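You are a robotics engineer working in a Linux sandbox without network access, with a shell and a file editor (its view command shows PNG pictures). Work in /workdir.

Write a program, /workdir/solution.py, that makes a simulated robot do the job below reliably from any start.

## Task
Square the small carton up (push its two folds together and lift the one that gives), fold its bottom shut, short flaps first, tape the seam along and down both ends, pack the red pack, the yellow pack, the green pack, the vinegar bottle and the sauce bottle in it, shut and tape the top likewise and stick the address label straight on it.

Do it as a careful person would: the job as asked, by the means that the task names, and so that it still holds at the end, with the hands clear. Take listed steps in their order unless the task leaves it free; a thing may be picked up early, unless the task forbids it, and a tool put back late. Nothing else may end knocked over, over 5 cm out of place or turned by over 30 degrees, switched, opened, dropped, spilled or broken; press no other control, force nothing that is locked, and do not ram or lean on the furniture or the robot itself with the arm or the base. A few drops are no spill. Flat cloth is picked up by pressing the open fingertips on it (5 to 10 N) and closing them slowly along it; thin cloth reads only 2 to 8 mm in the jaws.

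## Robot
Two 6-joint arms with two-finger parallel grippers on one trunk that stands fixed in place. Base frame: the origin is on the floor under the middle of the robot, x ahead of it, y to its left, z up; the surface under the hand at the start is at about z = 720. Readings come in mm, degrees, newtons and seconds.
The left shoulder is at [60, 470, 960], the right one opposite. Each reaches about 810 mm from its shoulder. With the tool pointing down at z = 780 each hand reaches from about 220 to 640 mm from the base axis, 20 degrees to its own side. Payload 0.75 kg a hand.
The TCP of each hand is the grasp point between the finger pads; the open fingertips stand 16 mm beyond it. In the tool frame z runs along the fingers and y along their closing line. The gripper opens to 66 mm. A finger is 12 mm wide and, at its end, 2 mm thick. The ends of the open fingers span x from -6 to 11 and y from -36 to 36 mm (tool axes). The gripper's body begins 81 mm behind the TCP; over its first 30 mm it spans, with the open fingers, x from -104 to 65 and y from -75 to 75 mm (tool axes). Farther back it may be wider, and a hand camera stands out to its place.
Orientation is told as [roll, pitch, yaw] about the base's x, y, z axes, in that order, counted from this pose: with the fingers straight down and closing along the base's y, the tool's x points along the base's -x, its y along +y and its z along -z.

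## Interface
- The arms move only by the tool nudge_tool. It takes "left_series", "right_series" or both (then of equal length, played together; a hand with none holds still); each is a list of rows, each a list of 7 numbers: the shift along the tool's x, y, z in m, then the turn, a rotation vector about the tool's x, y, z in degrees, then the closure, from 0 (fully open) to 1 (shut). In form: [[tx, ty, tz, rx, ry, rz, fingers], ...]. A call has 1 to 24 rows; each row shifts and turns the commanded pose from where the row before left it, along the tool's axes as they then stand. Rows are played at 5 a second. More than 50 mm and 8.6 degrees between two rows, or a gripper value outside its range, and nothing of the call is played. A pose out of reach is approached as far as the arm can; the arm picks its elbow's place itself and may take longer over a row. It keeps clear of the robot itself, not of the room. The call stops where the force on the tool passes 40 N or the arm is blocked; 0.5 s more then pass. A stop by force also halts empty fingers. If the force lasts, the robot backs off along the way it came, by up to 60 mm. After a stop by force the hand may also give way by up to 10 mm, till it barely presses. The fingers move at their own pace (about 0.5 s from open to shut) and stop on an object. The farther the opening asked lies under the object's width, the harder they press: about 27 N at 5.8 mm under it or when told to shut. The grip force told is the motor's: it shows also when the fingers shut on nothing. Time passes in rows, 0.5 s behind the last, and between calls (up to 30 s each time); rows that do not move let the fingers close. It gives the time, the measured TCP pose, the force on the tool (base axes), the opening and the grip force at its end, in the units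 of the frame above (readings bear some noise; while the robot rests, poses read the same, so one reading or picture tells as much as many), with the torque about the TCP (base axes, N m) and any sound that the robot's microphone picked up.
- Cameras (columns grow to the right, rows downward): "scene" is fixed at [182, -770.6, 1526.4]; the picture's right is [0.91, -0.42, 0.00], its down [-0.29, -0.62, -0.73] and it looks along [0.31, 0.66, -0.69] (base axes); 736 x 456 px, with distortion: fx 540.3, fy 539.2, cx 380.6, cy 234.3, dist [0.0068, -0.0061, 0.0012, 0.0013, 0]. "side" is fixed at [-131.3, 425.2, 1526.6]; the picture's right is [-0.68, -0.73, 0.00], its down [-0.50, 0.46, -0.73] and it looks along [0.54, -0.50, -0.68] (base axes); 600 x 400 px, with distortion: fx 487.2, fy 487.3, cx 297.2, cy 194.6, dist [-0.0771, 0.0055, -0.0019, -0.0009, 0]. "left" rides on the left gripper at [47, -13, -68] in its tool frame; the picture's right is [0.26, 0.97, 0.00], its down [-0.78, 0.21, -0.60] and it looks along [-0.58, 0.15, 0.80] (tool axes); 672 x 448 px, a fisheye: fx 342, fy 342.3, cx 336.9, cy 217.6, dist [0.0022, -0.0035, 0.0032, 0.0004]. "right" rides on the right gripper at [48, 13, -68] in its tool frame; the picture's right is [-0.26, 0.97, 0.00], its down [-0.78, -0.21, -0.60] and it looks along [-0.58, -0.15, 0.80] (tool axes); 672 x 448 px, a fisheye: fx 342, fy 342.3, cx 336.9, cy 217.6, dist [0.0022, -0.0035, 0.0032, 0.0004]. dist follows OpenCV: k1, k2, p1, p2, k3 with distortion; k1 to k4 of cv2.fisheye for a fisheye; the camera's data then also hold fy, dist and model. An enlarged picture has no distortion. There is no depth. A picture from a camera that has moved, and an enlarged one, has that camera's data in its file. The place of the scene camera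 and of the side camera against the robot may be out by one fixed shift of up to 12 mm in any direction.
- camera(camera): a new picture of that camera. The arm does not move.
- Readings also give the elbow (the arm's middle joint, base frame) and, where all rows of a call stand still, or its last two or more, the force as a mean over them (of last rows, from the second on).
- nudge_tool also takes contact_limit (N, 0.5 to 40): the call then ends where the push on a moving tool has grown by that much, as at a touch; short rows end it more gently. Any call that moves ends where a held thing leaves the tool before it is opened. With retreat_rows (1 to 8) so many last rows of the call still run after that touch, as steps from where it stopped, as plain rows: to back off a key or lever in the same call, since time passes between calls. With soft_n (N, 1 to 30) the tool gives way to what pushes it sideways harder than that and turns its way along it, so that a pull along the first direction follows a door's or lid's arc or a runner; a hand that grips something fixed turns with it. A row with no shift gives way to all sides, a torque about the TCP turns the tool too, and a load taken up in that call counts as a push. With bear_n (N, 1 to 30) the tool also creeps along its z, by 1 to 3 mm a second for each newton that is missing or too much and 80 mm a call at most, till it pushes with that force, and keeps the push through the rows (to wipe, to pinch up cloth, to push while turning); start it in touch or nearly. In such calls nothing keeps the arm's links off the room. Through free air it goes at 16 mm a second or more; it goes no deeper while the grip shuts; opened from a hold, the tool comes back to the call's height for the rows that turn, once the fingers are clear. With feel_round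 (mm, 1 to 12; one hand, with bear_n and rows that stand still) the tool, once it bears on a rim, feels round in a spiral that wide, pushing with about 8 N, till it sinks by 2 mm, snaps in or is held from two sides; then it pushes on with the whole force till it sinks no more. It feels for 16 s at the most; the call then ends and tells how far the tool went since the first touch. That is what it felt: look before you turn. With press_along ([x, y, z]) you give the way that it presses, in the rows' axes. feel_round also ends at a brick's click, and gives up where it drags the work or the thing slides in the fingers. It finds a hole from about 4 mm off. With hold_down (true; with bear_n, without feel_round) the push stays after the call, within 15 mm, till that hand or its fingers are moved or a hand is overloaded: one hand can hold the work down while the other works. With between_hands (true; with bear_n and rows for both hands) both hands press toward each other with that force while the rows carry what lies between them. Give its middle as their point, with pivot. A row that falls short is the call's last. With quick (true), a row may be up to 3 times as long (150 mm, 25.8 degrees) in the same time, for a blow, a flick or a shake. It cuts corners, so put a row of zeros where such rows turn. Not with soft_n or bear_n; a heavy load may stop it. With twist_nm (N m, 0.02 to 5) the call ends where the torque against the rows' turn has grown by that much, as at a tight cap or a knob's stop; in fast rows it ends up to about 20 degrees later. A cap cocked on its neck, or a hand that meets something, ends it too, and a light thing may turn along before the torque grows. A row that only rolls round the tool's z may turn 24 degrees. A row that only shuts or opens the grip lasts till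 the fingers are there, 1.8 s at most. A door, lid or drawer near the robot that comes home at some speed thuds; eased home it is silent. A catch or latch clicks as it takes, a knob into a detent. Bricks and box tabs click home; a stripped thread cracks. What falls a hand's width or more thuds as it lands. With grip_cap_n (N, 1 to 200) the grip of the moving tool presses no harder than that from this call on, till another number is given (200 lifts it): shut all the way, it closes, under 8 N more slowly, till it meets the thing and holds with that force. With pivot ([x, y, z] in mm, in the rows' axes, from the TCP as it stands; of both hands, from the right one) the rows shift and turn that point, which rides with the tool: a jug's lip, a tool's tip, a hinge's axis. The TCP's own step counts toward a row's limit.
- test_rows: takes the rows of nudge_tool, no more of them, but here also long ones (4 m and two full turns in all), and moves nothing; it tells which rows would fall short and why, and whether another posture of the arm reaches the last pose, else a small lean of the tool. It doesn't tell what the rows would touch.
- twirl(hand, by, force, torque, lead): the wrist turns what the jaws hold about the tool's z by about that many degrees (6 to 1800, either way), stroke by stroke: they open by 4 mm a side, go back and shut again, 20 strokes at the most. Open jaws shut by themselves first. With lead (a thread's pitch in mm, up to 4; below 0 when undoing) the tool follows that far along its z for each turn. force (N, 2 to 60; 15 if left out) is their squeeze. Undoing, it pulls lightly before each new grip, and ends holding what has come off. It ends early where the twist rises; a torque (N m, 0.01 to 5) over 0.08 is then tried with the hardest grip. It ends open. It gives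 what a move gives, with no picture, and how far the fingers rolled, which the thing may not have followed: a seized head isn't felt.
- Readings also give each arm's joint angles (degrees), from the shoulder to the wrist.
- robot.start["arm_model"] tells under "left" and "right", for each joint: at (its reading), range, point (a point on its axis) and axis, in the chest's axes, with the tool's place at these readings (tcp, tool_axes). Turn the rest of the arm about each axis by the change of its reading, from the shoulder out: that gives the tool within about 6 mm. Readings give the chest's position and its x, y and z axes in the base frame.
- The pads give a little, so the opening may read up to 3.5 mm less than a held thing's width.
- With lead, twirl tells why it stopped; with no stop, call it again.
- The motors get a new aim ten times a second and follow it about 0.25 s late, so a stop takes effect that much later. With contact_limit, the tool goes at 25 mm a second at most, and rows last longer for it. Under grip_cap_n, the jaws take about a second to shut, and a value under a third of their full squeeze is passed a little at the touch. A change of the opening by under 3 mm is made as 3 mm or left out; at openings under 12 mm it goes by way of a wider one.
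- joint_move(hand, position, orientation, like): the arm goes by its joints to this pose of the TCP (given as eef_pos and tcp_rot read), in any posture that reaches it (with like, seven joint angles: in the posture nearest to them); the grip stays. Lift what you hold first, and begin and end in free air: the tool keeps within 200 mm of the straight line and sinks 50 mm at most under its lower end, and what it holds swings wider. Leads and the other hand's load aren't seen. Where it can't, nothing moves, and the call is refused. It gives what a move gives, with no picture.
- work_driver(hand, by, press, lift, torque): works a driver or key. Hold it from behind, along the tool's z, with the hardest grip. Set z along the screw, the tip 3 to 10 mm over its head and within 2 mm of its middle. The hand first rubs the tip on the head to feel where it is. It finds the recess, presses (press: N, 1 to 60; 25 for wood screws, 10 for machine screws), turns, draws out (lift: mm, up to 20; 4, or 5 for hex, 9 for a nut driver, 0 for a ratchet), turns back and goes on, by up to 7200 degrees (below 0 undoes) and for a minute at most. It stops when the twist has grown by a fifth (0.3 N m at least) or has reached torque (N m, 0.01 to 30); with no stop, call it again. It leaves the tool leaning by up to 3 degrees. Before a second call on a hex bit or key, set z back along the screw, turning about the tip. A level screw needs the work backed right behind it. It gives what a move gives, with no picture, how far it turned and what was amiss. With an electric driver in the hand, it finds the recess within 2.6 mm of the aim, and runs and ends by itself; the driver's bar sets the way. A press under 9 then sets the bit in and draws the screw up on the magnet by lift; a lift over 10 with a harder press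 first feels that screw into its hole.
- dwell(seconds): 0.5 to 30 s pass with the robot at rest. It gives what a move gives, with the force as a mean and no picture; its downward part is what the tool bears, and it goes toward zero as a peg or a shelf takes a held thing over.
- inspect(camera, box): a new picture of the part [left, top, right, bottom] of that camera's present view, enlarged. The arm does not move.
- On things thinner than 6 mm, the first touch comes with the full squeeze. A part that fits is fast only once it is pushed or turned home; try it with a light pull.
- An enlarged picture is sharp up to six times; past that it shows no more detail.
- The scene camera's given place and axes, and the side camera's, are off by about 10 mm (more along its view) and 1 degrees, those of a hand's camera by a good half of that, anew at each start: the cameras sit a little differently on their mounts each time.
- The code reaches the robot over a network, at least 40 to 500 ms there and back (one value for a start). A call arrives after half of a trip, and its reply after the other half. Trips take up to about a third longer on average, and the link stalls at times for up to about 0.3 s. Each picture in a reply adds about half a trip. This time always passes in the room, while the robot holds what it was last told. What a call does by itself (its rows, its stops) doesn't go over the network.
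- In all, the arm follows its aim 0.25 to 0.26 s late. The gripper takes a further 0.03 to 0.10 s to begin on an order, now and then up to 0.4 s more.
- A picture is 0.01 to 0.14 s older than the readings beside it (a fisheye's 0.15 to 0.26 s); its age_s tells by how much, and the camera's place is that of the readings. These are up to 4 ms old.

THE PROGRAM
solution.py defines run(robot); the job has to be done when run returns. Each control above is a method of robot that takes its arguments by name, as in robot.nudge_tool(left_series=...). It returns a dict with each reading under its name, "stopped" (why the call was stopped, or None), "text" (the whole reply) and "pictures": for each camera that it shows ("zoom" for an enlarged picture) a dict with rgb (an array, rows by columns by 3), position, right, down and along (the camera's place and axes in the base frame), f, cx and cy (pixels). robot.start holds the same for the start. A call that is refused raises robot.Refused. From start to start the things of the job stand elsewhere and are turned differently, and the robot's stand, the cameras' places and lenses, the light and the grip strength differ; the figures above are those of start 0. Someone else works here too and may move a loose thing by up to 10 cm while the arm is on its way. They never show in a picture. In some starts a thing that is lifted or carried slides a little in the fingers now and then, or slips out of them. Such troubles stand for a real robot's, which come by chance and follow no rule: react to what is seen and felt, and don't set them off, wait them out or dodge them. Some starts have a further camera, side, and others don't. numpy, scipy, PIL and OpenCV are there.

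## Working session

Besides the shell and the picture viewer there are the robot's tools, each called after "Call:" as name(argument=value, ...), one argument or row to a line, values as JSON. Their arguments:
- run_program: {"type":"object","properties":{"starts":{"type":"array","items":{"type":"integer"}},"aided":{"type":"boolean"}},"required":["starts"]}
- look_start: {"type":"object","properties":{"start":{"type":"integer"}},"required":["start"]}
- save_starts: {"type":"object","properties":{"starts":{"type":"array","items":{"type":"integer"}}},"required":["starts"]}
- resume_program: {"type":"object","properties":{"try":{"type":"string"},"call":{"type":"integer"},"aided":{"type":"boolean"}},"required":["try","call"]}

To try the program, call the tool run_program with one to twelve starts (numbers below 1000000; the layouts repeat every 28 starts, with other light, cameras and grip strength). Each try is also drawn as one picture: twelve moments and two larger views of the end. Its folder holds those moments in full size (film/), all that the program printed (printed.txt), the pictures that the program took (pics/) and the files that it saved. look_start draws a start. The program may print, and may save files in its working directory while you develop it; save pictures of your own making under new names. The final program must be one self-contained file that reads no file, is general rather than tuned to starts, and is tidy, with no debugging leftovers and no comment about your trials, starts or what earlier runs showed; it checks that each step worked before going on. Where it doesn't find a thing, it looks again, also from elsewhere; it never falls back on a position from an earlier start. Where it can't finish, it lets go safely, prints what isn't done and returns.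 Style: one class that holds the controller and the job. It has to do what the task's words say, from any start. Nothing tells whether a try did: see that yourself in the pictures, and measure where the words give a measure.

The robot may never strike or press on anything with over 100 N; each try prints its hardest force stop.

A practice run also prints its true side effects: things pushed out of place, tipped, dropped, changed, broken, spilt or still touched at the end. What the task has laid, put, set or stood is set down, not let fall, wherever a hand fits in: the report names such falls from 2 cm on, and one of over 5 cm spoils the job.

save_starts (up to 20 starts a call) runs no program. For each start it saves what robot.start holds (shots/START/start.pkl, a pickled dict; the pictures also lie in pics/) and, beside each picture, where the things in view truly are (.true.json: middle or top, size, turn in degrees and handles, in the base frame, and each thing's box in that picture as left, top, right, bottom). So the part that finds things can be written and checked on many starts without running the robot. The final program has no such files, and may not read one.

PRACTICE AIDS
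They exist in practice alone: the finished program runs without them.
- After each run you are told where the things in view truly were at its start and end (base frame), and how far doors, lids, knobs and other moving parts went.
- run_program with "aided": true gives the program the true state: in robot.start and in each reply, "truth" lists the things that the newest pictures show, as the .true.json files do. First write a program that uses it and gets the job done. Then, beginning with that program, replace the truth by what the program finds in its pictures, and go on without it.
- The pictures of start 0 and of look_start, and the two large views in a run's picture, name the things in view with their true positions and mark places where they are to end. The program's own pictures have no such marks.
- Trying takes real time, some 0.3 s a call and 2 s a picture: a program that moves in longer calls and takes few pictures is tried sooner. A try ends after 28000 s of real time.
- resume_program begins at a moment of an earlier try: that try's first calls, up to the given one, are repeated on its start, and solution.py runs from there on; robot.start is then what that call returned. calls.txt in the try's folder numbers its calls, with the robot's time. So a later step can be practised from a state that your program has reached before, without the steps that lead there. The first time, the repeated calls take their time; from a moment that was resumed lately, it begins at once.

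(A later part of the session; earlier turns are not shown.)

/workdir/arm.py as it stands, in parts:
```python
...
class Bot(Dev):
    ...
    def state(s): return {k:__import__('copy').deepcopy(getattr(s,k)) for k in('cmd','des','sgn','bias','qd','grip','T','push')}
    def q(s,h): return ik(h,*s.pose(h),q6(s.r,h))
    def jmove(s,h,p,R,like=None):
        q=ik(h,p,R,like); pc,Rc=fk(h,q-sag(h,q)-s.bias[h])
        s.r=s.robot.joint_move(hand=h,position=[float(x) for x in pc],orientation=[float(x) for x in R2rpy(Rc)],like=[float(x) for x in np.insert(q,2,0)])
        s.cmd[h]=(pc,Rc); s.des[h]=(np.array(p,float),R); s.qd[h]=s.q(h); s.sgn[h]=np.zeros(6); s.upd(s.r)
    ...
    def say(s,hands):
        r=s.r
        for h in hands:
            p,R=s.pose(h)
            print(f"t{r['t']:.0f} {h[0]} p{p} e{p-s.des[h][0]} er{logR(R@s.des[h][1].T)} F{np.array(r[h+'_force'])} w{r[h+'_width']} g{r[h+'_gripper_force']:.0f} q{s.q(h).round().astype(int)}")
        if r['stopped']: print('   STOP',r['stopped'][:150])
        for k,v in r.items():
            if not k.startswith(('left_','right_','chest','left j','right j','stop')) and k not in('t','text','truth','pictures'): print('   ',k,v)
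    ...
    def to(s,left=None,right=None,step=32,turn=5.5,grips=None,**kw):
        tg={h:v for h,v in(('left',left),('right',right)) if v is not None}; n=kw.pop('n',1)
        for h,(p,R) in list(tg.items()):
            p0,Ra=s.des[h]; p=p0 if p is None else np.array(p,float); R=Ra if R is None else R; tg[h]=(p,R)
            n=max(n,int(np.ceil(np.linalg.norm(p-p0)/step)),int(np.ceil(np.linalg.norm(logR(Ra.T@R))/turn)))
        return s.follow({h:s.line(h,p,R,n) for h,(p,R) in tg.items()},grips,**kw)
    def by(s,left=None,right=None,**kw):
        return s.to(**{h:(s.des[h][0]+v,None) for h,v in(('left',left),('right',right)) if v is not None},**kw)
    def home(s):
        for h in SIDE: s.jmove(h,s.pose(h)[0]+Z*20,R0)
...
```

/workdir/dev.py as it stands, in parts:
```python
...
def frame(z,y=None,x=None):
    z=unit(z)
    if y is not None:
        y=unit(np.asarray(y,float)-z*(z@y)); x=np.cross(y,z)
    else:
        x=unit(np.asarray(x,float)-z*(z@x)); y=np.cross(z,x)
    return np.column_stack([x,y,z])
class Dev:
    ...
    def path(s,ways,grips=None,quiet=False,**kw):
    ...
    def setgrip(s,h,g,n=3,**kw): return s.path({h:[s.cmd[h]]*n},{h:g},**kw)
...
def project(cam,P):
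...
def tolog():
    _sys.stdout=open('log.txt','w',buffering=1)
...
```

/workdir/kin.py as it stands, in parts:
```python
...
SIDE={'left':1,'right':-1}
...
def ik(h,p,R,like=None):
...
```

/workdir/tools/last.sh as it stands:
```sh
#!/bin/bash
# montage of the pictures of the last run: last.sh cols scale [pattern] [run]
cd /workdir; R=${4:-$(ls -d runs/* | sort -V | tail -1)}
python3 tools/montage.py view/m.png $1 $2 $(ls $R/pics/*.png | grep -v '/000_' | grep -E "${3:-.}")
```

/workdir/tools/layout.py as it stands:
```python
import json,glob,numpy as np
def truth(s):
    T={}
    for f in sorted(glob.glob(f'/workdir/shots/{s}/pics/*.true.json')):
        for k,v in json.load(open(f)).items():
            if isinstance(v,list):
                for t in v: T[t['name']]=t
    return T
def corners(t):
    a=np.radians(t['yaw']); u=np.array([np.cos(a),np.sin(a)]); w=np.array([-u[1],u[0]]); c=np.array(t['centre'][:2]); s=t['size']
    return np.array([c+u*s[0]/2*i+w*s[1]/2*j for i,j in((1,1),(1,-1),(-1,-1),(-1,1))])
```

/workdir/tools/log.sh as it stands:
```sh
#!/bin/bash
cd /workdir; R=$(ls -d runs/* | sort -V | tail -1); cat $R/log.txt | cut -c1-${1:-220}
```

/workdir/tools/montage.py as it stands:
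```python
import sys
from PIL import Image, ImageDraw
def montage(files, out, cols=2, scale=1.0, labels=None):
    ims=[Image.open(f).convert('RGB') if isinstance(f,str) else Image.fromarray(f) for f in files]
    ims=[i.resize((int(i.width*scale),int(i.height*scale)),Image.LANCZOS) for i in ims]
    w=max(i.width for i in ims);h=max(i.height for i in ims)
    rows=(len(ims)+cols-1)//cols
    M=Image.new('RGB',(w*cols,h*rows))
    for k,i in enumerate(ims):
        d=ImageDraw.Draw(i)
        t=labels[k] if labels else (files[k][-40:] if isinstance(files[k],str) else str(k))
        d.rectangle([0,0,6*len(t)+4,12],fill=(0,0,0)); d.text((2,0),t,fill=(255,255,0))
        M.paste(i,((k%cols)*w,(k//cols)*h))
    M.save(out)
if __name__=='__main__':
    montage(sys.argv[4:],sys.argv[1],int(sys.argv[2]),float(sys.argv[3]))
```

```bash
cd /workdir; tools/log.sh | sed -E 's/(bw|rw):-?[0-9.]+ //g; s/array//g'; tools/last.sh 2 1
```

```text
table 1.1641089574568468 1.5348078200836426
(([443.9, 160.8, 724. ]), ([ 390.5, -209.8,  730.3]))
     bbf:0.0 btf:0.0 ftf:0.0 ltf:0.0 lw:8.0 rbf:-0.0 [([397.0, 49.0, 722.0], -92.0, 0)]
t17 l p[449.8 169.1 737.2] e[4.8 3.  1.7] er[-0.1 -0.1  0.9] F[-2.2 15.4  0.7] w0.0 g24 q[ 27  43  98  50  36 -13]
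t17 r p[ 392.6 -177.7  773.6] e[-1.4  2.6 -1.8] er[ 0.3  0.2 -0.9] F[  0.5 -11.5  -3. ] w66.0 g0 q[ 38  32 104  13  39  30]
11 (([447.8, 159.3, 724.4]), ([ 389.5, -207.2,  752. ]))
     bbf:0.0 btf:0.0 ftf:0.0 ltf:0.0 lw:10.1 rbf:-0.0 [([399.0, 49.0, 722.0], -92.0, 0)]
t19 l p[450.9 166.8 737.5] e[5.9 3.7 2. ] er[-0.3 -0.4  1. ] F[ 0.9 10.5  0.6] w0.0 g25 q[ 27  43  98  50  35 -13]
t19 r p[ 391.1 -178.6  784.7] e[-2.9  1.7 -3.5] er[ 0.   0.5 -0.4] F[-1.8 -8.5 -3.8] w66.0 g0 q[ 38  30 103  12  41  30]
16 (([449. , 157. , 724.7]), ([ 388.2, -208.3,  763.2]))
     bbf:0.0 btf:0.0 ftf:0.0 ltf:0.0 lw:10.1 rbf:-0.0 [([399.0, 47.0, 725.0], -93.0, 2)]
t21 l p[451.3 163.  737. ] e[6.5 8.2 1.5] er[-0.1 -0.2  1.2] F[-2.7 10.4  2.7] w0.0 g24 q[ 28  43  97  50  35 -12]
t21 r p[ 391.1 -180.   807.5] e[-2.9  0.3 -2.7] er[ 0.1  0.4 -0.1] F[-0.3 -6.4 -3.1] w66.0 g0 q[ 38  27 103  12  44  31]
25 (([449.4, 153.2, 724.2]), ([ 388.4, -209.6,  786. ]))
     bbf:0.0 btf:0.0 ftf:0.0 ltf:0.0 lw:8.8 rbf:-0.0 [([399.0, 44.0, 733.0], -93.0, 6)]
t22 l p[456.7 151.  737.1] e[12.2 17.2  1.6] er[ 0.3 -0.2  2.1] F[-2.6 11.4  3.2] w0.0 g24 q[29 44 94 47 35 -8]
t22 r p[ 392.9 -183.5  840.8] e[-1.1 -3.2 -2.4] er[-0.5  0.3 -0.4] F[-1.7 -6.4 -2.2] w66.0 g0 q[ 37  23 102  10  49  32]
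40 (([454.9, 141.3, 724.2]), ([ 390.1, -213.3,  819.6]))
     btf:0.0 ftf:0.0 ltf:0.0 lw:8.7 rbf:-0.0 rtf:-0.0 [([404.0, 34.0, 743.0], -93.0, 11)]
t24 l p[466.6 134.5 737. ] e[22.6 29.6  1.5] er[ 0.7 -0.7  2.9] F[-6.  17.6  8. ] w0.0 g24 q[31 46 90 44 35 -3]
t24 r p[ 398.  -190.2  866.4] e[ 4.  -9.9 -3.3] er[-0.7  0.2 -1.1] F[ -1.3 -10.3  -0.2] w66.0 g0 q[ 36  21 100   9  53  33]
55 (([465.1, 124.9, 724. ]), ([ 394.8, -220.1,  845.3]))
     btf:0.0 ftf:0.0 ltf:0.0 lw:8.6 rbf:-0.0 rtf:-0.0 [([412.0, 20.0, 751.0], -94.0, 16)]
t26 l p[467.2  98.6 734.8] e[23.8 27.3  0.2] er[ 0.5 -0.5  3. ] F[-2.2 15.2  6.5] w0.0 g24 q[33 49 86 53 35 -7]
t26 r p[ 400.2 -193.   887.2] e[  6.2 -12.7  -0.6] er[-0.7 -0.1 -1.3] F[-0.9 -6.3  0.7] w66.0 g0 q[36 19 99  9 56 34]
70 (([465.7,  87.8, 722.7]), ([ 397. , -222.9,  866.1]))
     btf:-0.0 ftf:0.0 ltf:0.0 lw:45.4 rbf:-0.0 rtf:-0.0 [([412.0, -22.0, 734.0], -94.0, 6)]
t27 l p[444.2  50.8 733.1] e[ 1.2  3.4 -0.1] er[0.2 0.2 0.4] F[-2.3  6.3  0.6] w0.0 g24 q[ 37  52  84  66  36 -17]
t27 r p[ 395.1 -181.7  894.6] e[ 1.1 -1.4  0.1] er[-0.2 -0.2 -0. ] F[-0.2 -2.8 -2.2] w66.0 g0 q[37 18 98  9 57 34]
80 (([442. ,  38.7, 722.5]), ([ 392.7, -211.5,  873.2]))
     bbf:0.0 btf:0.0 ftf:0.0 ltf:0.0 lw:80.1 rtf:-0.0 [([395.0, -76.0, 723.0], -91.0, 0)]
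t29 l p[444.7  31.5 732.8] e[2.1 4.  0.7] er[0.2 0.2 0.5] F[-2.6  4.8  0.7] w0.0 g24 q[ 37  54  82  75  37 -24]
t29 r p[ 394.8 -180.4  897. ] e[ 0.8 -0.1  0.3] er[-0.1 -0.2 -0.1] F[-0.6 -1.7 -1.8] w66.0 g0 q[37 18 98  9 58 34]
88 (([442.6,  18.5, 723.3]), ([ 392.3, -210.1,  875.6]))
     bbf:0.0 btf:0.0 ftf:0.0 ltf:0.0 lw:88.9 rtf:-0.0 [([394.0, -96.0, 724.0], -91.0, 1)]
5 [3.5, 1.8, 1.8]
     bbf:0.0 btf:0.0 ftf:0.0 ltf:0.0 lw:86.2 rtf:-0.0 [([394.0, -98.0, 724.0], -91.0, 1)]
10 [3.6, 1.8, 1.8]
     bbf:0.0 btf:0.0 ftf:0.0 ltf:0.0 lw:84.8 rtf:-0.0 [([394.0, -98.0, 724.0], -91.0, 1)]
20 [3.7, 1.9, 0.0]
     bbf:0.0 btf:0.0 ftf:0.0 ltf:0.0 lw:81.3 rtf:-0.0 [([392.0, -101.0, 724.0], -90.0, 1)]
30 [3.7, 1.6, -0.4]
     bbf:0.0 btf:0.0 ftf:0.0 ltf:0.0 lw:77.5 rtf:-0.0 [([393.0, -102.0, 724.0], -90.0, 1)]
50 [4.5, 1.6, -1.2]
     bbf:0.0 btf:0.0 ftf:0.0 ltf:0.0 lw:68.5 rtf:-0.0 [([392.0, -103.0, 727.0], -90.0, 2)]
70 [4.0, 2.3, -0.3]
     btf:0.0 ftf:0.0 ltf:0.0 lw:58.8 rbf:-0.0 rtf:-0.0 [([391.0, -104.0, 731.0], -90.0, 4)]
     btf:0.0 ftf:0.0 ltf:0.0 lw:58.8 rbf:-0.0 rtf:-0.0 [([391.0, -105.0, 731.0], -90.0, 4)]
```

View /workdir/view/m.png

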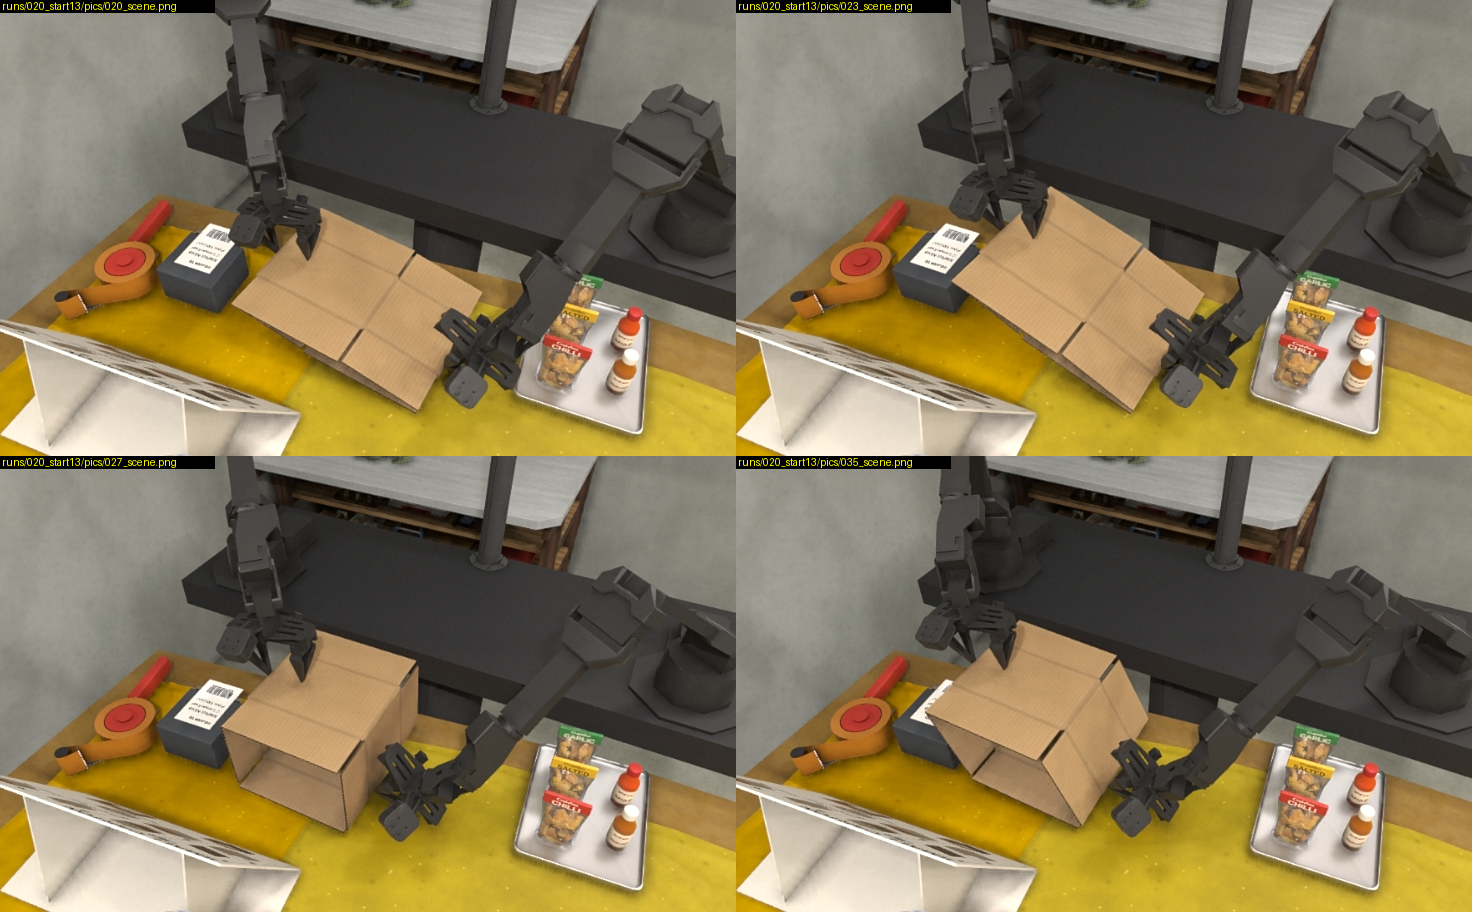

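```bash
cd /workdir; cat runs/020_start13/calls.txt | cut -c1-100 | tail -14; cat > solution.py <<'EOF'
import sys,os; sys.path.insert(0,'/workdir')
from arm import *
def run(robot):
    tolog(); d=Bot(robot,pickle.load(open('/workdir/st.pkl','rb'))); d.push={h:np.zeros(3) for h in SIDE}
    u=np.array([0,-1.,0]); w=np.cross(Z,u)
    ang(d)
    pl,RL=d.des['left']; pr,RR=d.des['right']
    d.to(right=(pr+u*45-Z*8,rv(w*15)@RR),free=False,n=4); ang(d)
    d.by(right=u*40+Z*25); d.by(right=Z*60); ang(d); d.cam('scene'); 
    d.r=robot.dwell(seconds=10); ang(d)
    d.by(left=-u*20+Z*30); ang(d); d.cam('scene')
EOF
```

```text
19 24.0 s nudge_tool
20 24.1 s camera
21 25.8 s nudge_tool
22 27.4 s nudge_tool
23 29.0 s nudge_tool
24 29.1 s camera
25 30.4 s nudge_tool
26 31.6 s nudge_tool
27 32.8 s nudge_tool
28 34.0 s nudge_tool
29 35.2 s nudge_tool
30 36.4 s nudge_tool
31 36.5 s camera
32 47.2 s dwell
```

Call:
resume_program(
  try="020_start13",
  call=24,
  aided=true,
)

```text
start 13: the program ran to its end; ended at 45 s after 7 calls; force stops 0; side effects: none; picture: runs/021_start13/film.png
truly, at the start (base frame, mm): small carton middle [396.0, 50.0, 722.0], turned -91.0 degrees; red pack middle [400.0, 326.0, 782.0], turned 91.0 degrees; small carton inside top [334.0, 52.0, 798.0], turned -91.0 degrees; yellow pack middle [325.0, 320.0, 782.0], turned 94.0 degrees; green pack middle [250.0, 314.0, 782.0], turned 97.0 degrees; vinegar bottle middle [363.0, 418.0, 772.0], turned 94.0 degrees; sauce bottle middle [273.0, 411.0, 772.0], turned 94.0 degrees; address label middle [442.0, -327.0, 795.0], turned -86.0 degrees; small carton front bottom flap middle [289.0, 53.0, 722.0], turned to 0.0 degrees (shut 90.0, open 0.0); small carton left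 bottom flap middle [294.0, 88.0, 728.0], turned to 0.0 degrees (shut 90.0, open 0.0); small carton back bottom flap middle [286.0, -97.0, 731.0], turned to 0.0 degrees (shut 90.0, open 0.0); small carton left wall middle [396.0, 85.0, 728.0], turned to 2.0 degrees (shut 90.0, open 0.0); small carton back wall middle [392.0, -100.0, 731.0], turned to 178.0 degrees (shut 90.0, open 0.0); small carton right bottom flap middle [289.0, -132.0, 724.0], turned to -0.0 degrees (shut 90.0, open 0.0); sampler tray middle [322.0, 360.0, 727.0], turned 94.0 degrees; small carton right wall middle [391.0, -135.0, 724.0], turned to 2.0 degrees (shut 90.0, open 0.0)
truly, at the end (base frame, mm): small carton middle [388.0, -99.0, 728.0], turned -89.0 degrees; red pack middle [400.0, 326.0, 782.0], turned 91.0 degrees; small carton inside top [324.0, -97.0, 803.0], turned -89.0 degrees; yellow pack middle [325.0, 320.0, 782.0], turned 94.0 degrees; green pack middle [250.0, 314.0, 782.0], turned 97.0 degrees; vinegar bottle middle [363.0, 418.0, 772.0], turned 94.0 degrees; sauce bottle middle [273.0, 411.0, 772.0], turned 94.0 degrees; address label middle [442.0, -327.0, 795.0], turned -86.0 degrees; small carton left top flap middle [488.0, -37.0, 786.0], turned to 0.0 degrees (shut 90.0, open 0.0); small carton left wall middle [386.0, -38.0, 783.0], turned to 46.4 degrees (shut 90.0, open 0.0); small carton back wall middle [386.0, -199.0, 844.0], turned to 133.6 degrees (shut 90.0, open 0.0); small carton front top flap middle [494.0, -98.0, 730.0], turned to 0.1 degrees (shut 90.0, open 0.0); small carton back top flap middle [492.0, -197.0, 847.0], turned to 0.0 degrees (shut 90.0, open 0.0); small carton left bottom flap middle [283.0, -39.0, 780.0], turned to 0.0 degrees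 (shut 90.0, open 0.0); small carton right wall middle [388.0, -260.0, 789.0], turned to 46.4 degrees (shut 90.0, open 0.0); small carton back bottom flap middle [279.0, -200.0, 841.0], turned to 0.0 degrees (shut 90.0, open 0.0)
truly, parts that move: small carton front bottom flap turns from 90 (shut) to 0 (open) degrees: 0 at the start, 0 to 0 on the way, 0 at the end; small carton left bottom flap turns from 90 (shut) to 0 (open) degrees: 0 at the start, 0 to 0 on the way, 0 at the end; small carton back bottom flap turns from 90 (shut) to 0 (open) degrees: 0 at the start, 0 to 0 on the way, 0 at the end; small carton left wall turns from 90 (shut) to 0 (open) degrees: 2 at the start, 2 to 88.9 on the way, 46.4 at the end; small carton back wall turns from 90 (shut) to 0 (open) degrees: 178 at the start, 91.1 to 178 on the way, 133.6 at the end; small carton right bottom flap turns from 90 (shut) to 0 (open) degrees: -0 at the start, -0 to -0 on the way, -0 at the end; small carton right wall turns from 90 (shut) to 0 (open) degrees: 2 at the start, 2 to 88.9 on the way, 46.4 at the end; small carton left top flap turns from 90 (shut) to 0 (open) degrees: 0 at the start, 0 to 0 on the way, 0 at the end
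```

```bash
cd /workdir; ls runs | tail -2; tools/log.sh | sed -E 's/(bw|rw):-?[0-9.]+ //g; s/array//g'; tools/last.sh 2 1
```

```text
020_start13
021_start13
     bbf:0.0 btf:0.0 ftf:0.0 ltf:0.0 lw:88.9 rtf:-0.0 [([394.0, -96.0, 724.0], -91.0, 1)]
     bbf:0.0 btf:0.0 ftf:0.1 ltf:0.0 lw:73.4 rtf:-0.0 [([394.0, -98.0, 723.0], -91.0, 1)]
     bbf:0.0 btf:0.0 ftf:0.1 lbf:0.0 ltf:0.0 lw:52.6 [([389.0, -104.0, 725.0], -90.0, 2)]
     bbf:0.0 btf:0.0 ftf:0.1 lbf:0.0 ltf:0.0 lw:52.6 [([389.0, -105.0, 726.0], -90.0, 2)]
     bbf:0.0 btf:0.0 ftf:0.1 lbf:0.0 ltf:0.0 lw:46.4 [([388.0, -99.0, 728.0], -89.0, 3)]
```

```bash
cd /workdir
ls runs/004_start0/pics/*.png runs/005_start0/pics/*.png | grep -v 000_; grep -h -i gun runs/005_start0/printed.txt | head -3 | cut -c1-600; python3 tools/montage.py view/m.png 3 0.9 $(ls runs/005_start0/pics/*.png | grep -v 000_ | head -9)
```

```text
runs/004_start0/pics/002_right.png
runs/004_start0/pics/003_zoom.png
runs/004_start0/pics/006_right.png
runs/004_start0/pics/007_zoom.png
runs/004_start0/pics/009_right.png
runs/004_start0/pics/010_zoom.png
runs/004_start0/pics/013_right.png
runs/004_start0/pics/014_zoom.png
runs/004_start0/pics/016_right.png
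runs/004_start0/pics/017_zoom.png
runs/004_start0/pics/020_right.png
runs/004_start0/pics/021_zoom.png
runs/005_start0/pics/004_right.png
runs/005_start0/pics/005_zoom.png
runs/005_start0/pics/007_right.png
runs/005_start0/pics/008_zoom.png
runs/005_start0/pics/011_right.png
runs/005_start0/pics/012_zoom.png
runs/005_start0/pics/014_right.png
runs/005_start0/pics/015_zoom.png
```

View /workdir/view/m.png

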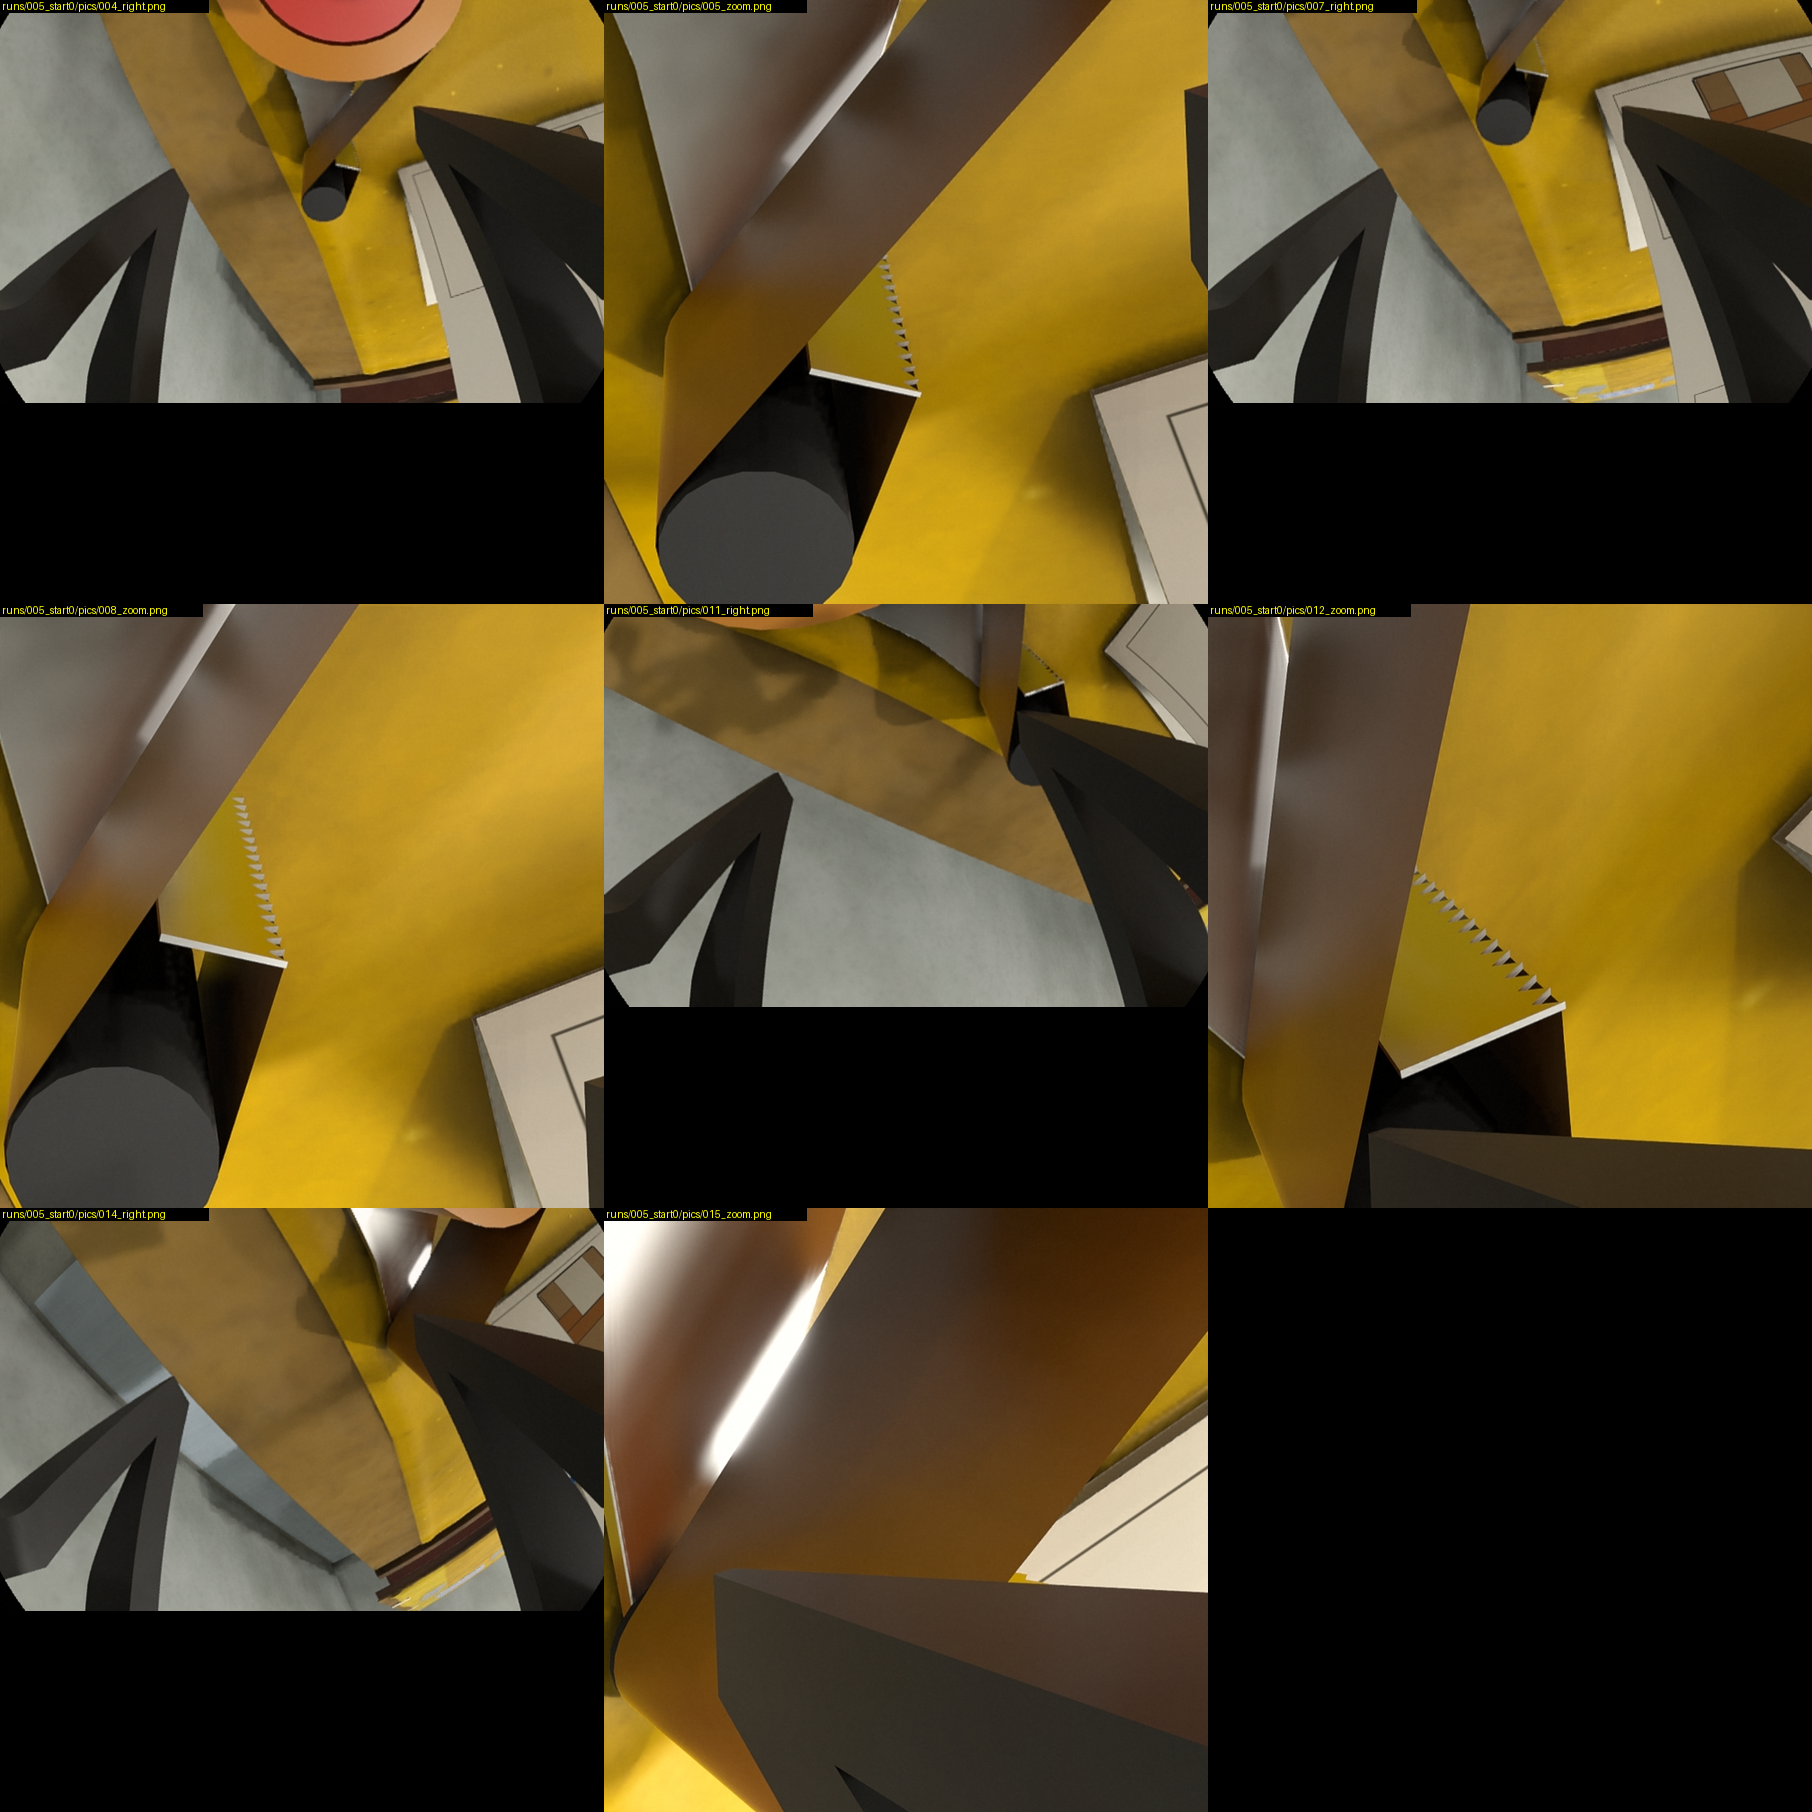

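```bash
cd /workdir; cat > tools/ortho.py <<'EOF'
import sys,json,cv2,numpy as np
sys.path.insert(0,'/workdir')
from dev import *
def loadpic(f):
    c=json.load(open(f[:-4]+'.json')); c['rgb']=cv2.imread(f)[...,::-1].copy(); return c
def ortho(c,O,a,b,ra,rb,s=3,grid=20):
    """picture of the plane O+i*a+j*b; i to the right, j up"""
    i=np.arange(ra[0],ra[1],1/s); j=np.arange(rb[1],rb[0],-1/s); I,J=np.meshgrid(i,j)
    uv=project(c,np.array(O,float)+I.reshape(-1,1)*a+J.reshape(-1,1)*b).reshape(*I.shape,2).astype(np.float32)
    im=cv2.remap(c['rgb'],uv[...,0],uv[...,1],cv2.INTER_CUBIC)[...,::-1].copy()
    if grid:
        for x in range(int(np.ceil(ra[0]/grid))*grid,int(ra[1]),grid):
            for y in range(int(np.ceil(rb[0]/grid))*grid,int(rb[1]),grid):
                cv2.circle(im,(int((x-ra[0])*s),int((rb[1]-y)*s)),3 if x==0 or y==0 else 1,(255,255,0),-1)
            cv2.putText(im,str(x),(int((x-ra[0])*s)-10,10),0,.35,(255,255,255),1)
        for y in range(int(np.ceil(rb[0]/grid))*grid,int(rb[1]),grid): cv2.putText(im,str(y),(0,int((rb[1]-y)*s)+4),0,.35,(255,255,255),1)
    return im
EOF
python3 - <<'EOF'
import sys; sys.path.insert(0,'/workdir/tools')
from ortho import *
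import glob
ims=[]
for f in sorted(glob.glob('/workdir/runs/004_start0/pics/*_right.png'))[1:]:
    c=loadpic(f); print(f,c['position'],c['along'])
    a=np.radians(12); u=np.array([np.cos(a),np.sin(a),0]); w=np.cross(Z,u)
    ims.append(ortho(c,[552,-571,775],u,w,(-190,190),(-100,100),2.4))
cv2.imwrite('/workdir/view/m.png',np.vstack([np.hstack(ims[i*2:i*2+2]) for i in range(3)]))
EOF
```

```text
/workdir/runs/004_start0/pics/002_right.png [429.2, -506.5, 967.2] [0.5695, -0.1387, -0.8102]
/workdir/runs/004_start0/pics/006_right.png [484.5, -545.9, 979.2] [0.1783, -0.1271, -0.9757]
/workdir/runs/004_start0/pics/009_right.png [545.5, -547.5, 938.8] [0.1761, -0.1301, -0.9758]
/workdir/runs/004_start0/pics/013_right.png [459.7, -418.9, 898.4] [0.452, -0.5693, -0.6868]
/workdir/runs/004_start0/pics/016_right.png [483.2, -676.7, 914.4] [0.433, 0.3519, -0.8299]
/workdir/runs/004_start0/pics/020_right.png [492.4, -522.6, 926.2] [-0.1744, -0.4028, -0.8986]
```

View /workdir/view/m.png

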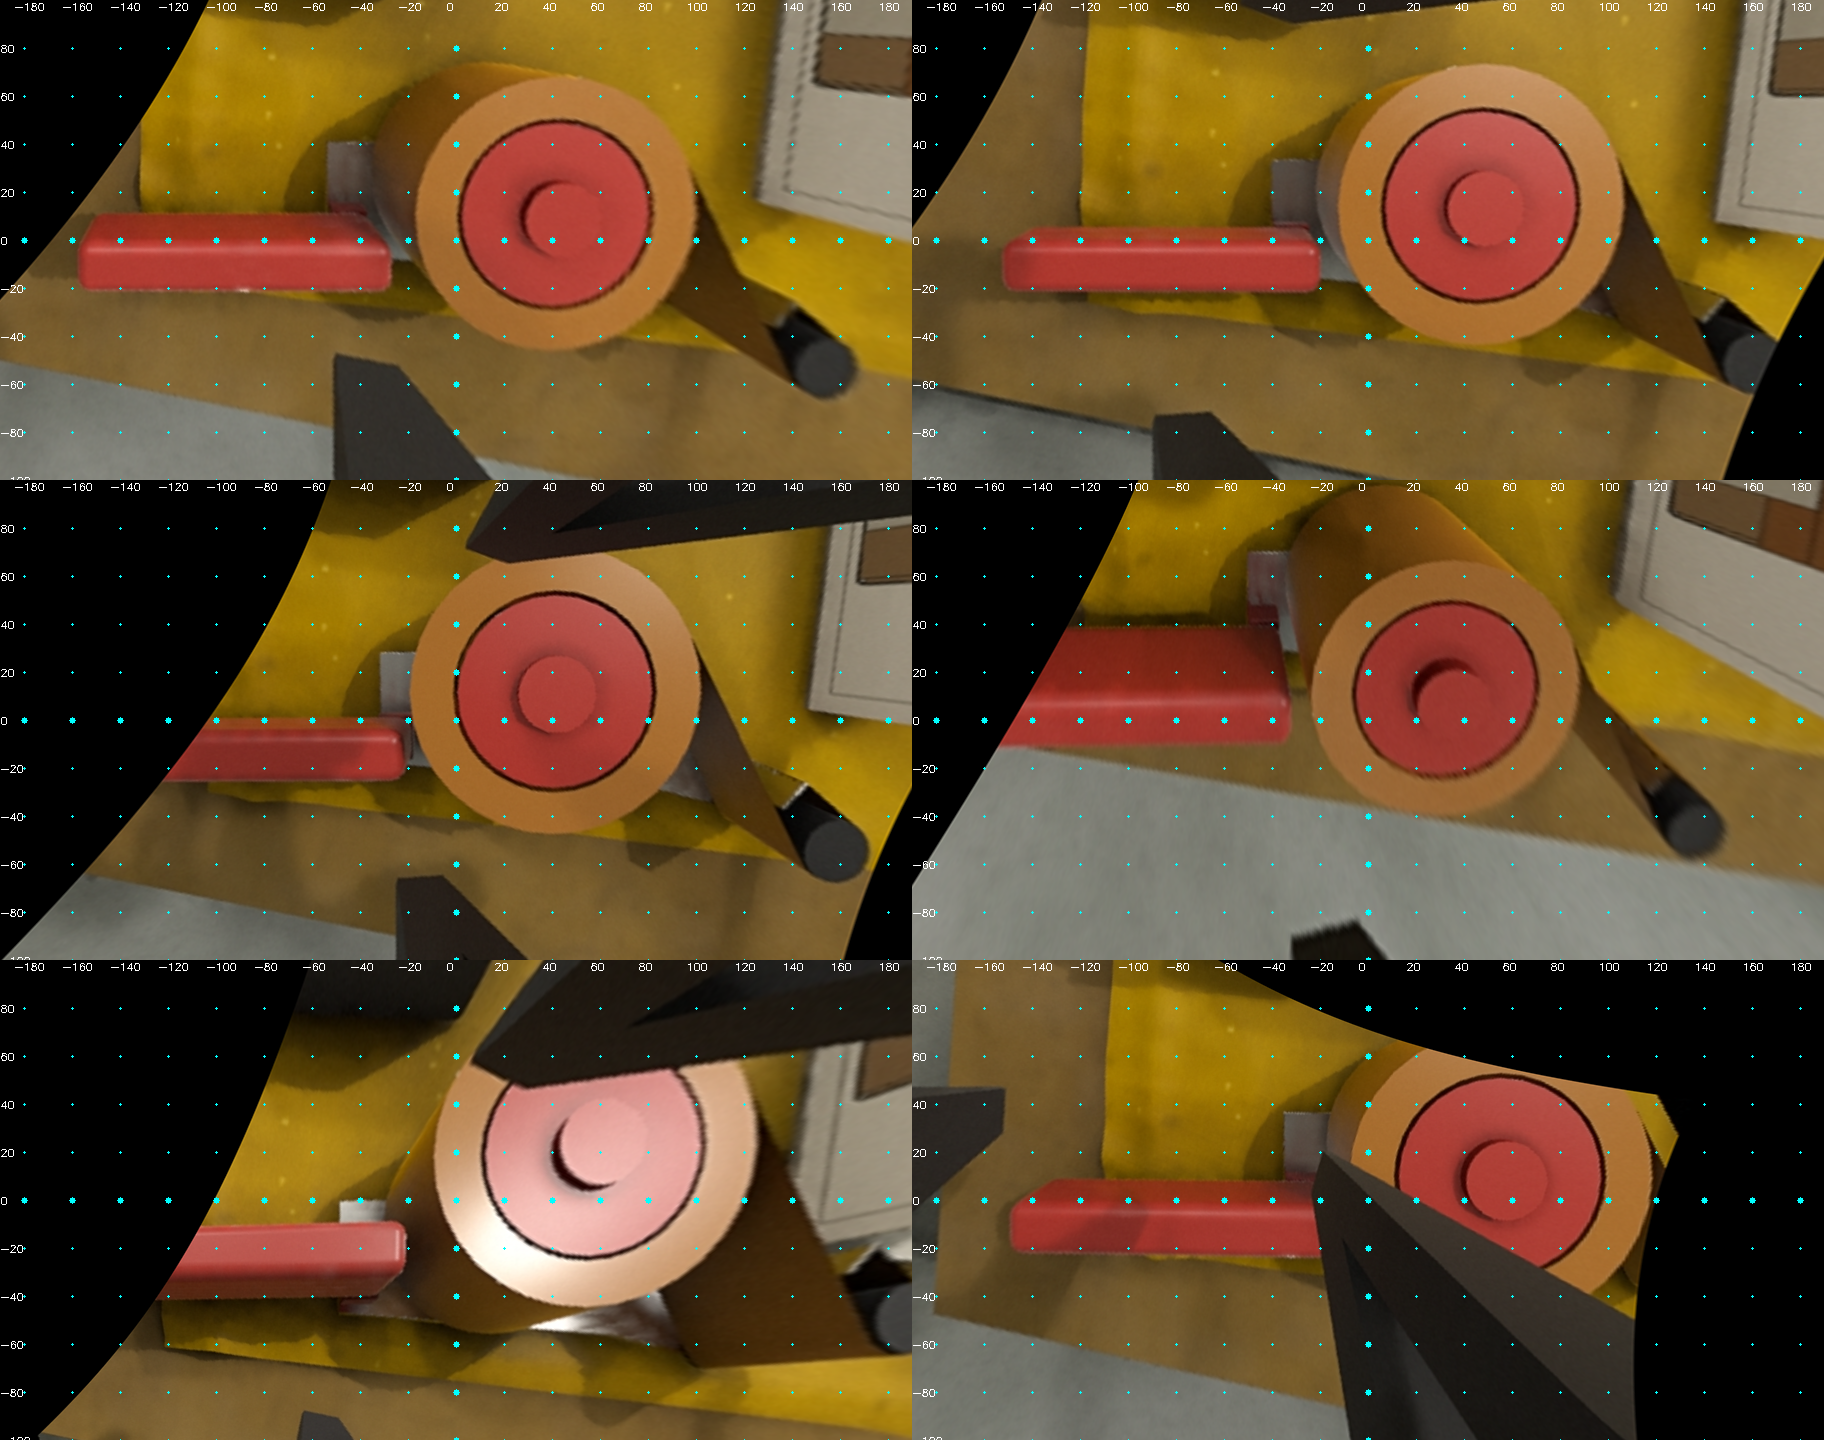

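```bash
cd /workdir
cat > solution.py <<'EOF'
import sys,os; sys.path.insert(0,'/workdir')
from arm import *
def gun(d):
    for t in d.r.get('truth',[]):
        if 'tape' in t['name']: print('    ',{k:v for k,v in t.items() if k not in('box',)})
def run(robot):
    tolog(); d=Bot(robot); d.home()
    d.to(right=([430,-560,900],R0)); d.cam('right'); gun(d)
    g=d.T['red tape gun']; a=np.radians(g['yaw']); A=np.array([np.cos(a),np.sin(a),0]); B=np.cross(Z,A); G=np.array(g['centre'],float)
    Rg=Rz(g['yaw'])@R0; p=G-44*A-14*B; p[2]=742
    d.to(right=(p+Z*70,Rg)); d.to(right=(p+Z*60,Rg),say=1); d.cam('right')
    d.to(right=(p,Rg),step=15,say=1); d.cam('right')
    d.setgrip('right',1,5); gun(d); d.cam('right')
    d.by(right=Z*30,step=8,say=1,free=False); gun(d); d.cam('right')
    d.by(right=Z*170,step=20,say=1,free=False); gun(d); d.cam('right'); d.cam('scene')
    pickle.dump(d.state(),open('/workdir/st.pkl','wb'))
    def Rgun(e,z=np.array([0,1.,0])):
        ph=np.radians(270+e); n=np.array([-np.cos(ph),np.sin(ph),0])
        return frame(z,x=-Z)@frame(Z,x=n).T
    ro=np.array([-184.5,-35.5,-7])
    R=Rgun(60); P=np.array([540,-180,800.])
    print(ik('right',P-R@ro,R,d.q('right')))
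    d.to(right=([450,-330,1000],None),free=False)
    d.jmove('right',P-R@ro+Z*30,R,d.q('right')); d.say(['right']); gun(d); d.cam('right'); d.cam('scene'); d.cam('side')
EOF
```

```text
(no output)
```

Call:
run_program(
  starts=[0],
  aided=true,
)

```text
start 0: the program ran to its end; ended at 32 s after 21 calls; force stops 0; side effects: post gun is still touched; picture: runs/022_start0/film.png
truly, at the start (base frame, mm): small carton middle [460.0, -76.0, 722.0], turned -87.0 degrees; red pack middle [355.0, 174.0, 782.0], turned -14.0 degrees; small carton inside top [398.0, -80.0, 798.0], turned -87.0 degrees; yellow pack middle [370.0, 247.0, 782.0], turned -11.0 degrees; green pack middle [384.0, 321.0, 782.0], turned -8.0 degrees; vinegar bottle middle [454.0, 185.0, 772.0], turned -11.0 degrees; sauce bottle middle [472.0, 274.0, 772.0], turned -11.0 degrees; address label middle [460.0, -409.0, 795.0], turned -84.0 degrees; small carton left bottom flap middle [356.0, -47.0, 728.0], turned to 0.0 degrees (shut 90.0, open 0.0); small carton front bottom flap middle [354.0, -82.0, 722.0], turned to 0.0 degrees (shut 90.0, open 0.0); small carton back bottom flap middle [363.0, -232.0, 731.0], turned to 0.0 degrees (shut 90.0, open 0.0); small carton left wall middle [458.0, -41.0, 728.0], turned to 2.0 degrees (shut 90.0, open 0.0); small carton right bottom flap middle [369.0, -267.0, 724.0], turned to -0.0 degrees (shut 90.0, open 0.0); sampler tray middle [409.0, 240.0, 727.0], turned -11.0 degrees; small carton back wall middle [469.0, -226.0, 731.0], turned to 178.0 degrees (shut 90.0, open 0.0); small carton left top flap middle [560.0, -35.0, 728.0], turned to 0.0 degrees (shut 90.0, open 0.0)
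truly, at the end (base frame, mm): small carton middle [460.0, -76.0, 722.0], turned -87.0 degrees; red pack middle [355.0, 174.0, 782.0], turned -14.0 degrees; small carton inside top [398.0, -80.0, 798.0], turned -87.0 degrees; yellow pack middle [370.0, 247.0, 782.0], turned -11.0 degrees; green pack middle [384.0, 321.0, 782.0], turned -8.0 degrees; vinegar bottle middle [454.0, 185.0, 772.0], turned -11.0 degrees; sauce bottle middle [472.0, 274.0, 772.0], turned -11.0 degrees; address label middle [460.0, -409.0, 795.0], turned -84.0 degrees; red tape gun middle [504.0, -141.0, 969.0], turned 58.0 degrees; small carton back wall middle [469.0, -226.0, 731.0], turned to 178.0 degrees (shut 90.0, open 0.0); small carton back top flap middle [575.0, -220.0, 731.0], turned to 0.0 degrees (shut 90.0, open 0.0); small carton back bottom flap middle [363.0, -232.0, 731.0], turned to 0.0 degrees (shut 90.0, open 0.0); small carton left wall middle [458.0, -41.0, 728.0], turned to 2.0 degrees (shut 90.0, open 0.0); small carton right top flap middle [573.0, -255.0, 724.0], turned to -0.0 degrees (shut 90.0, open 0.0); small carton right bottom flap middle [369.0, -267.0, 724.0], turned to -0.0 degrees (shut 90.0, open 0.0); small carton front top flap middle [566.0, -70.0, 722.0], turned to 0.0 degrees (shut 90.0, open 0.0)
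truly, parts that move: small carton left bottom flap turns from 90 (shut) to 0 (open) degrees: 0 at the start, 0 to 0 on the way, 0 at the end; small carton front bottom flap turns from 90 (shut) to 0 (open) degrees: 0 at the start, 0 to 0 on the way, 0 at the end; small carton back bottom flap turns from 90 (shut) to 0 (open) degrees: 0 at the start, 0 to 0 on the way, 0 at the end; small carton left wall turns from 90 (shut) to 0 (open) degrees: 2 at the start, 2 to 2 on the way, 2 at the end; small carton right bottom flap turns from 90 (shut) to 0 (open) degrees: -0 at the start, -0 to -0 on the way, -0 at the end; small carton back wall turns from 90 (shut) to 0 (open) degrees: 178 at the start, 178 to 178 on the way, 178 at the end; small carton left top flap turns from 90 (shut) to 0 (open) degrees: 0 at the start, 0 to 0 on the way, 0 at the end; small carton right top flap turns from 90 (shut) to 0 (open) degrees: -0 at the start, -0 to -0 on the way, -0 at the end
```

```bash
cd /workdir; tools/log.sh 300; tools/last.sh 3 0.9
```

```text
     {'name': 'red tape gun', 'centre': [552.0, -571.0, 749.0], 'size': [307.0, 125.0, 58.0], 'yaw': 12.0, 'tilt': 0, 'foot_top_z': [720.0, 778.0], 'handles': [[464.0, -607.0, 749.0]]}
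t10 r p[ 511.2 -593.6  801.3] e[-0.7  0.2 -0.7] er[0.1 0.  0.1] F[ 0.1 -0.1  0.7] w66.0 g0 q[-15  35  90   0  55 -28]
t13 r p[ 511.  -593.5  742. ] e[-0.9  0.3  0. ] er[ 0.   0.  -0.4] F[-0.4  0.2  1.5] w66.0 g0 q[-15  42  90   0  48 -27]
t16 r p[ 511.  -595.   740.8] e[-4.3 -0.5 -4.7] er[ 0.1  0.7 -0.8] F[-3.2  0.8  2.5] w21.6 g27.4 q[-15  42   0  90   0  48 -26] 
     {'name': 'red tape gun', 'centre': [552.0, -569.0, 749.0], 'size': [307.0, 125.0, 58.0], 'yaw': 10.0, 'tilt': 0, 'foot_top_z': [720.0, 778.0], 'handles': [[463.0, -603.0, 749.0]]}
t18 r p[ 505.4 -593.6  764.3] e[-6.5  0.2 -7.7] er[ 0.3  1.2 -0.1] F[ 2.8 -1.  -6.7] w21.6 g27 q[-15  39  91   0  52 -27]
     {'name': 'red tape gun', 'centre': [547.0, -566.0, 765.0], 'size': [307.0, 125.0, 58.0], 'yaw': 12.0, 'tilt': 8, 'foot_top_z': [714.0, 816.0], 'handles': [[460.0, -602.0, 778.0]]}
t22 r p[ 511.1 -594.3  935. ] e[-0.8 -0.5 -7. ] er[ 0.1  1.1 -0.1] F[ 1.9  0.3 -6.3] w21.6 g27 q[-15  25  79   0  77 -27]
     {'name': 'red tape gun', 'centre': [550.0, -569.0, 908.0], 'size': [307.0, 125.0, 58.0], 'yaw': 11.0, 'tilt': 38, 'foot_top_z': [789.0, 1028.0], 'handles': [[482.0, -600.0, 967.0]]}
[ 13.1  32.2 100.8  99.   80.5  16.2]
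t29 r p[ 475.1 -170.9 1008.2] e[-3.4  2.1  0.7] er[-1.   0.9  0.9] F[ 0.9 -1.1 -2.3] w21.6 g27 q[ 13  28 100  97  80  22]
     {'name': 'red tape gun', 'centre': [504.0, -141.0, 970.0], 'size': [307.0, 125.0, 58.0], 'yaw': 58.0, 'tilt': 119, 'foot_top_z': [813.0, 1126.0], 'handles': [[455.0, -196.0, 1030.0]]}
```

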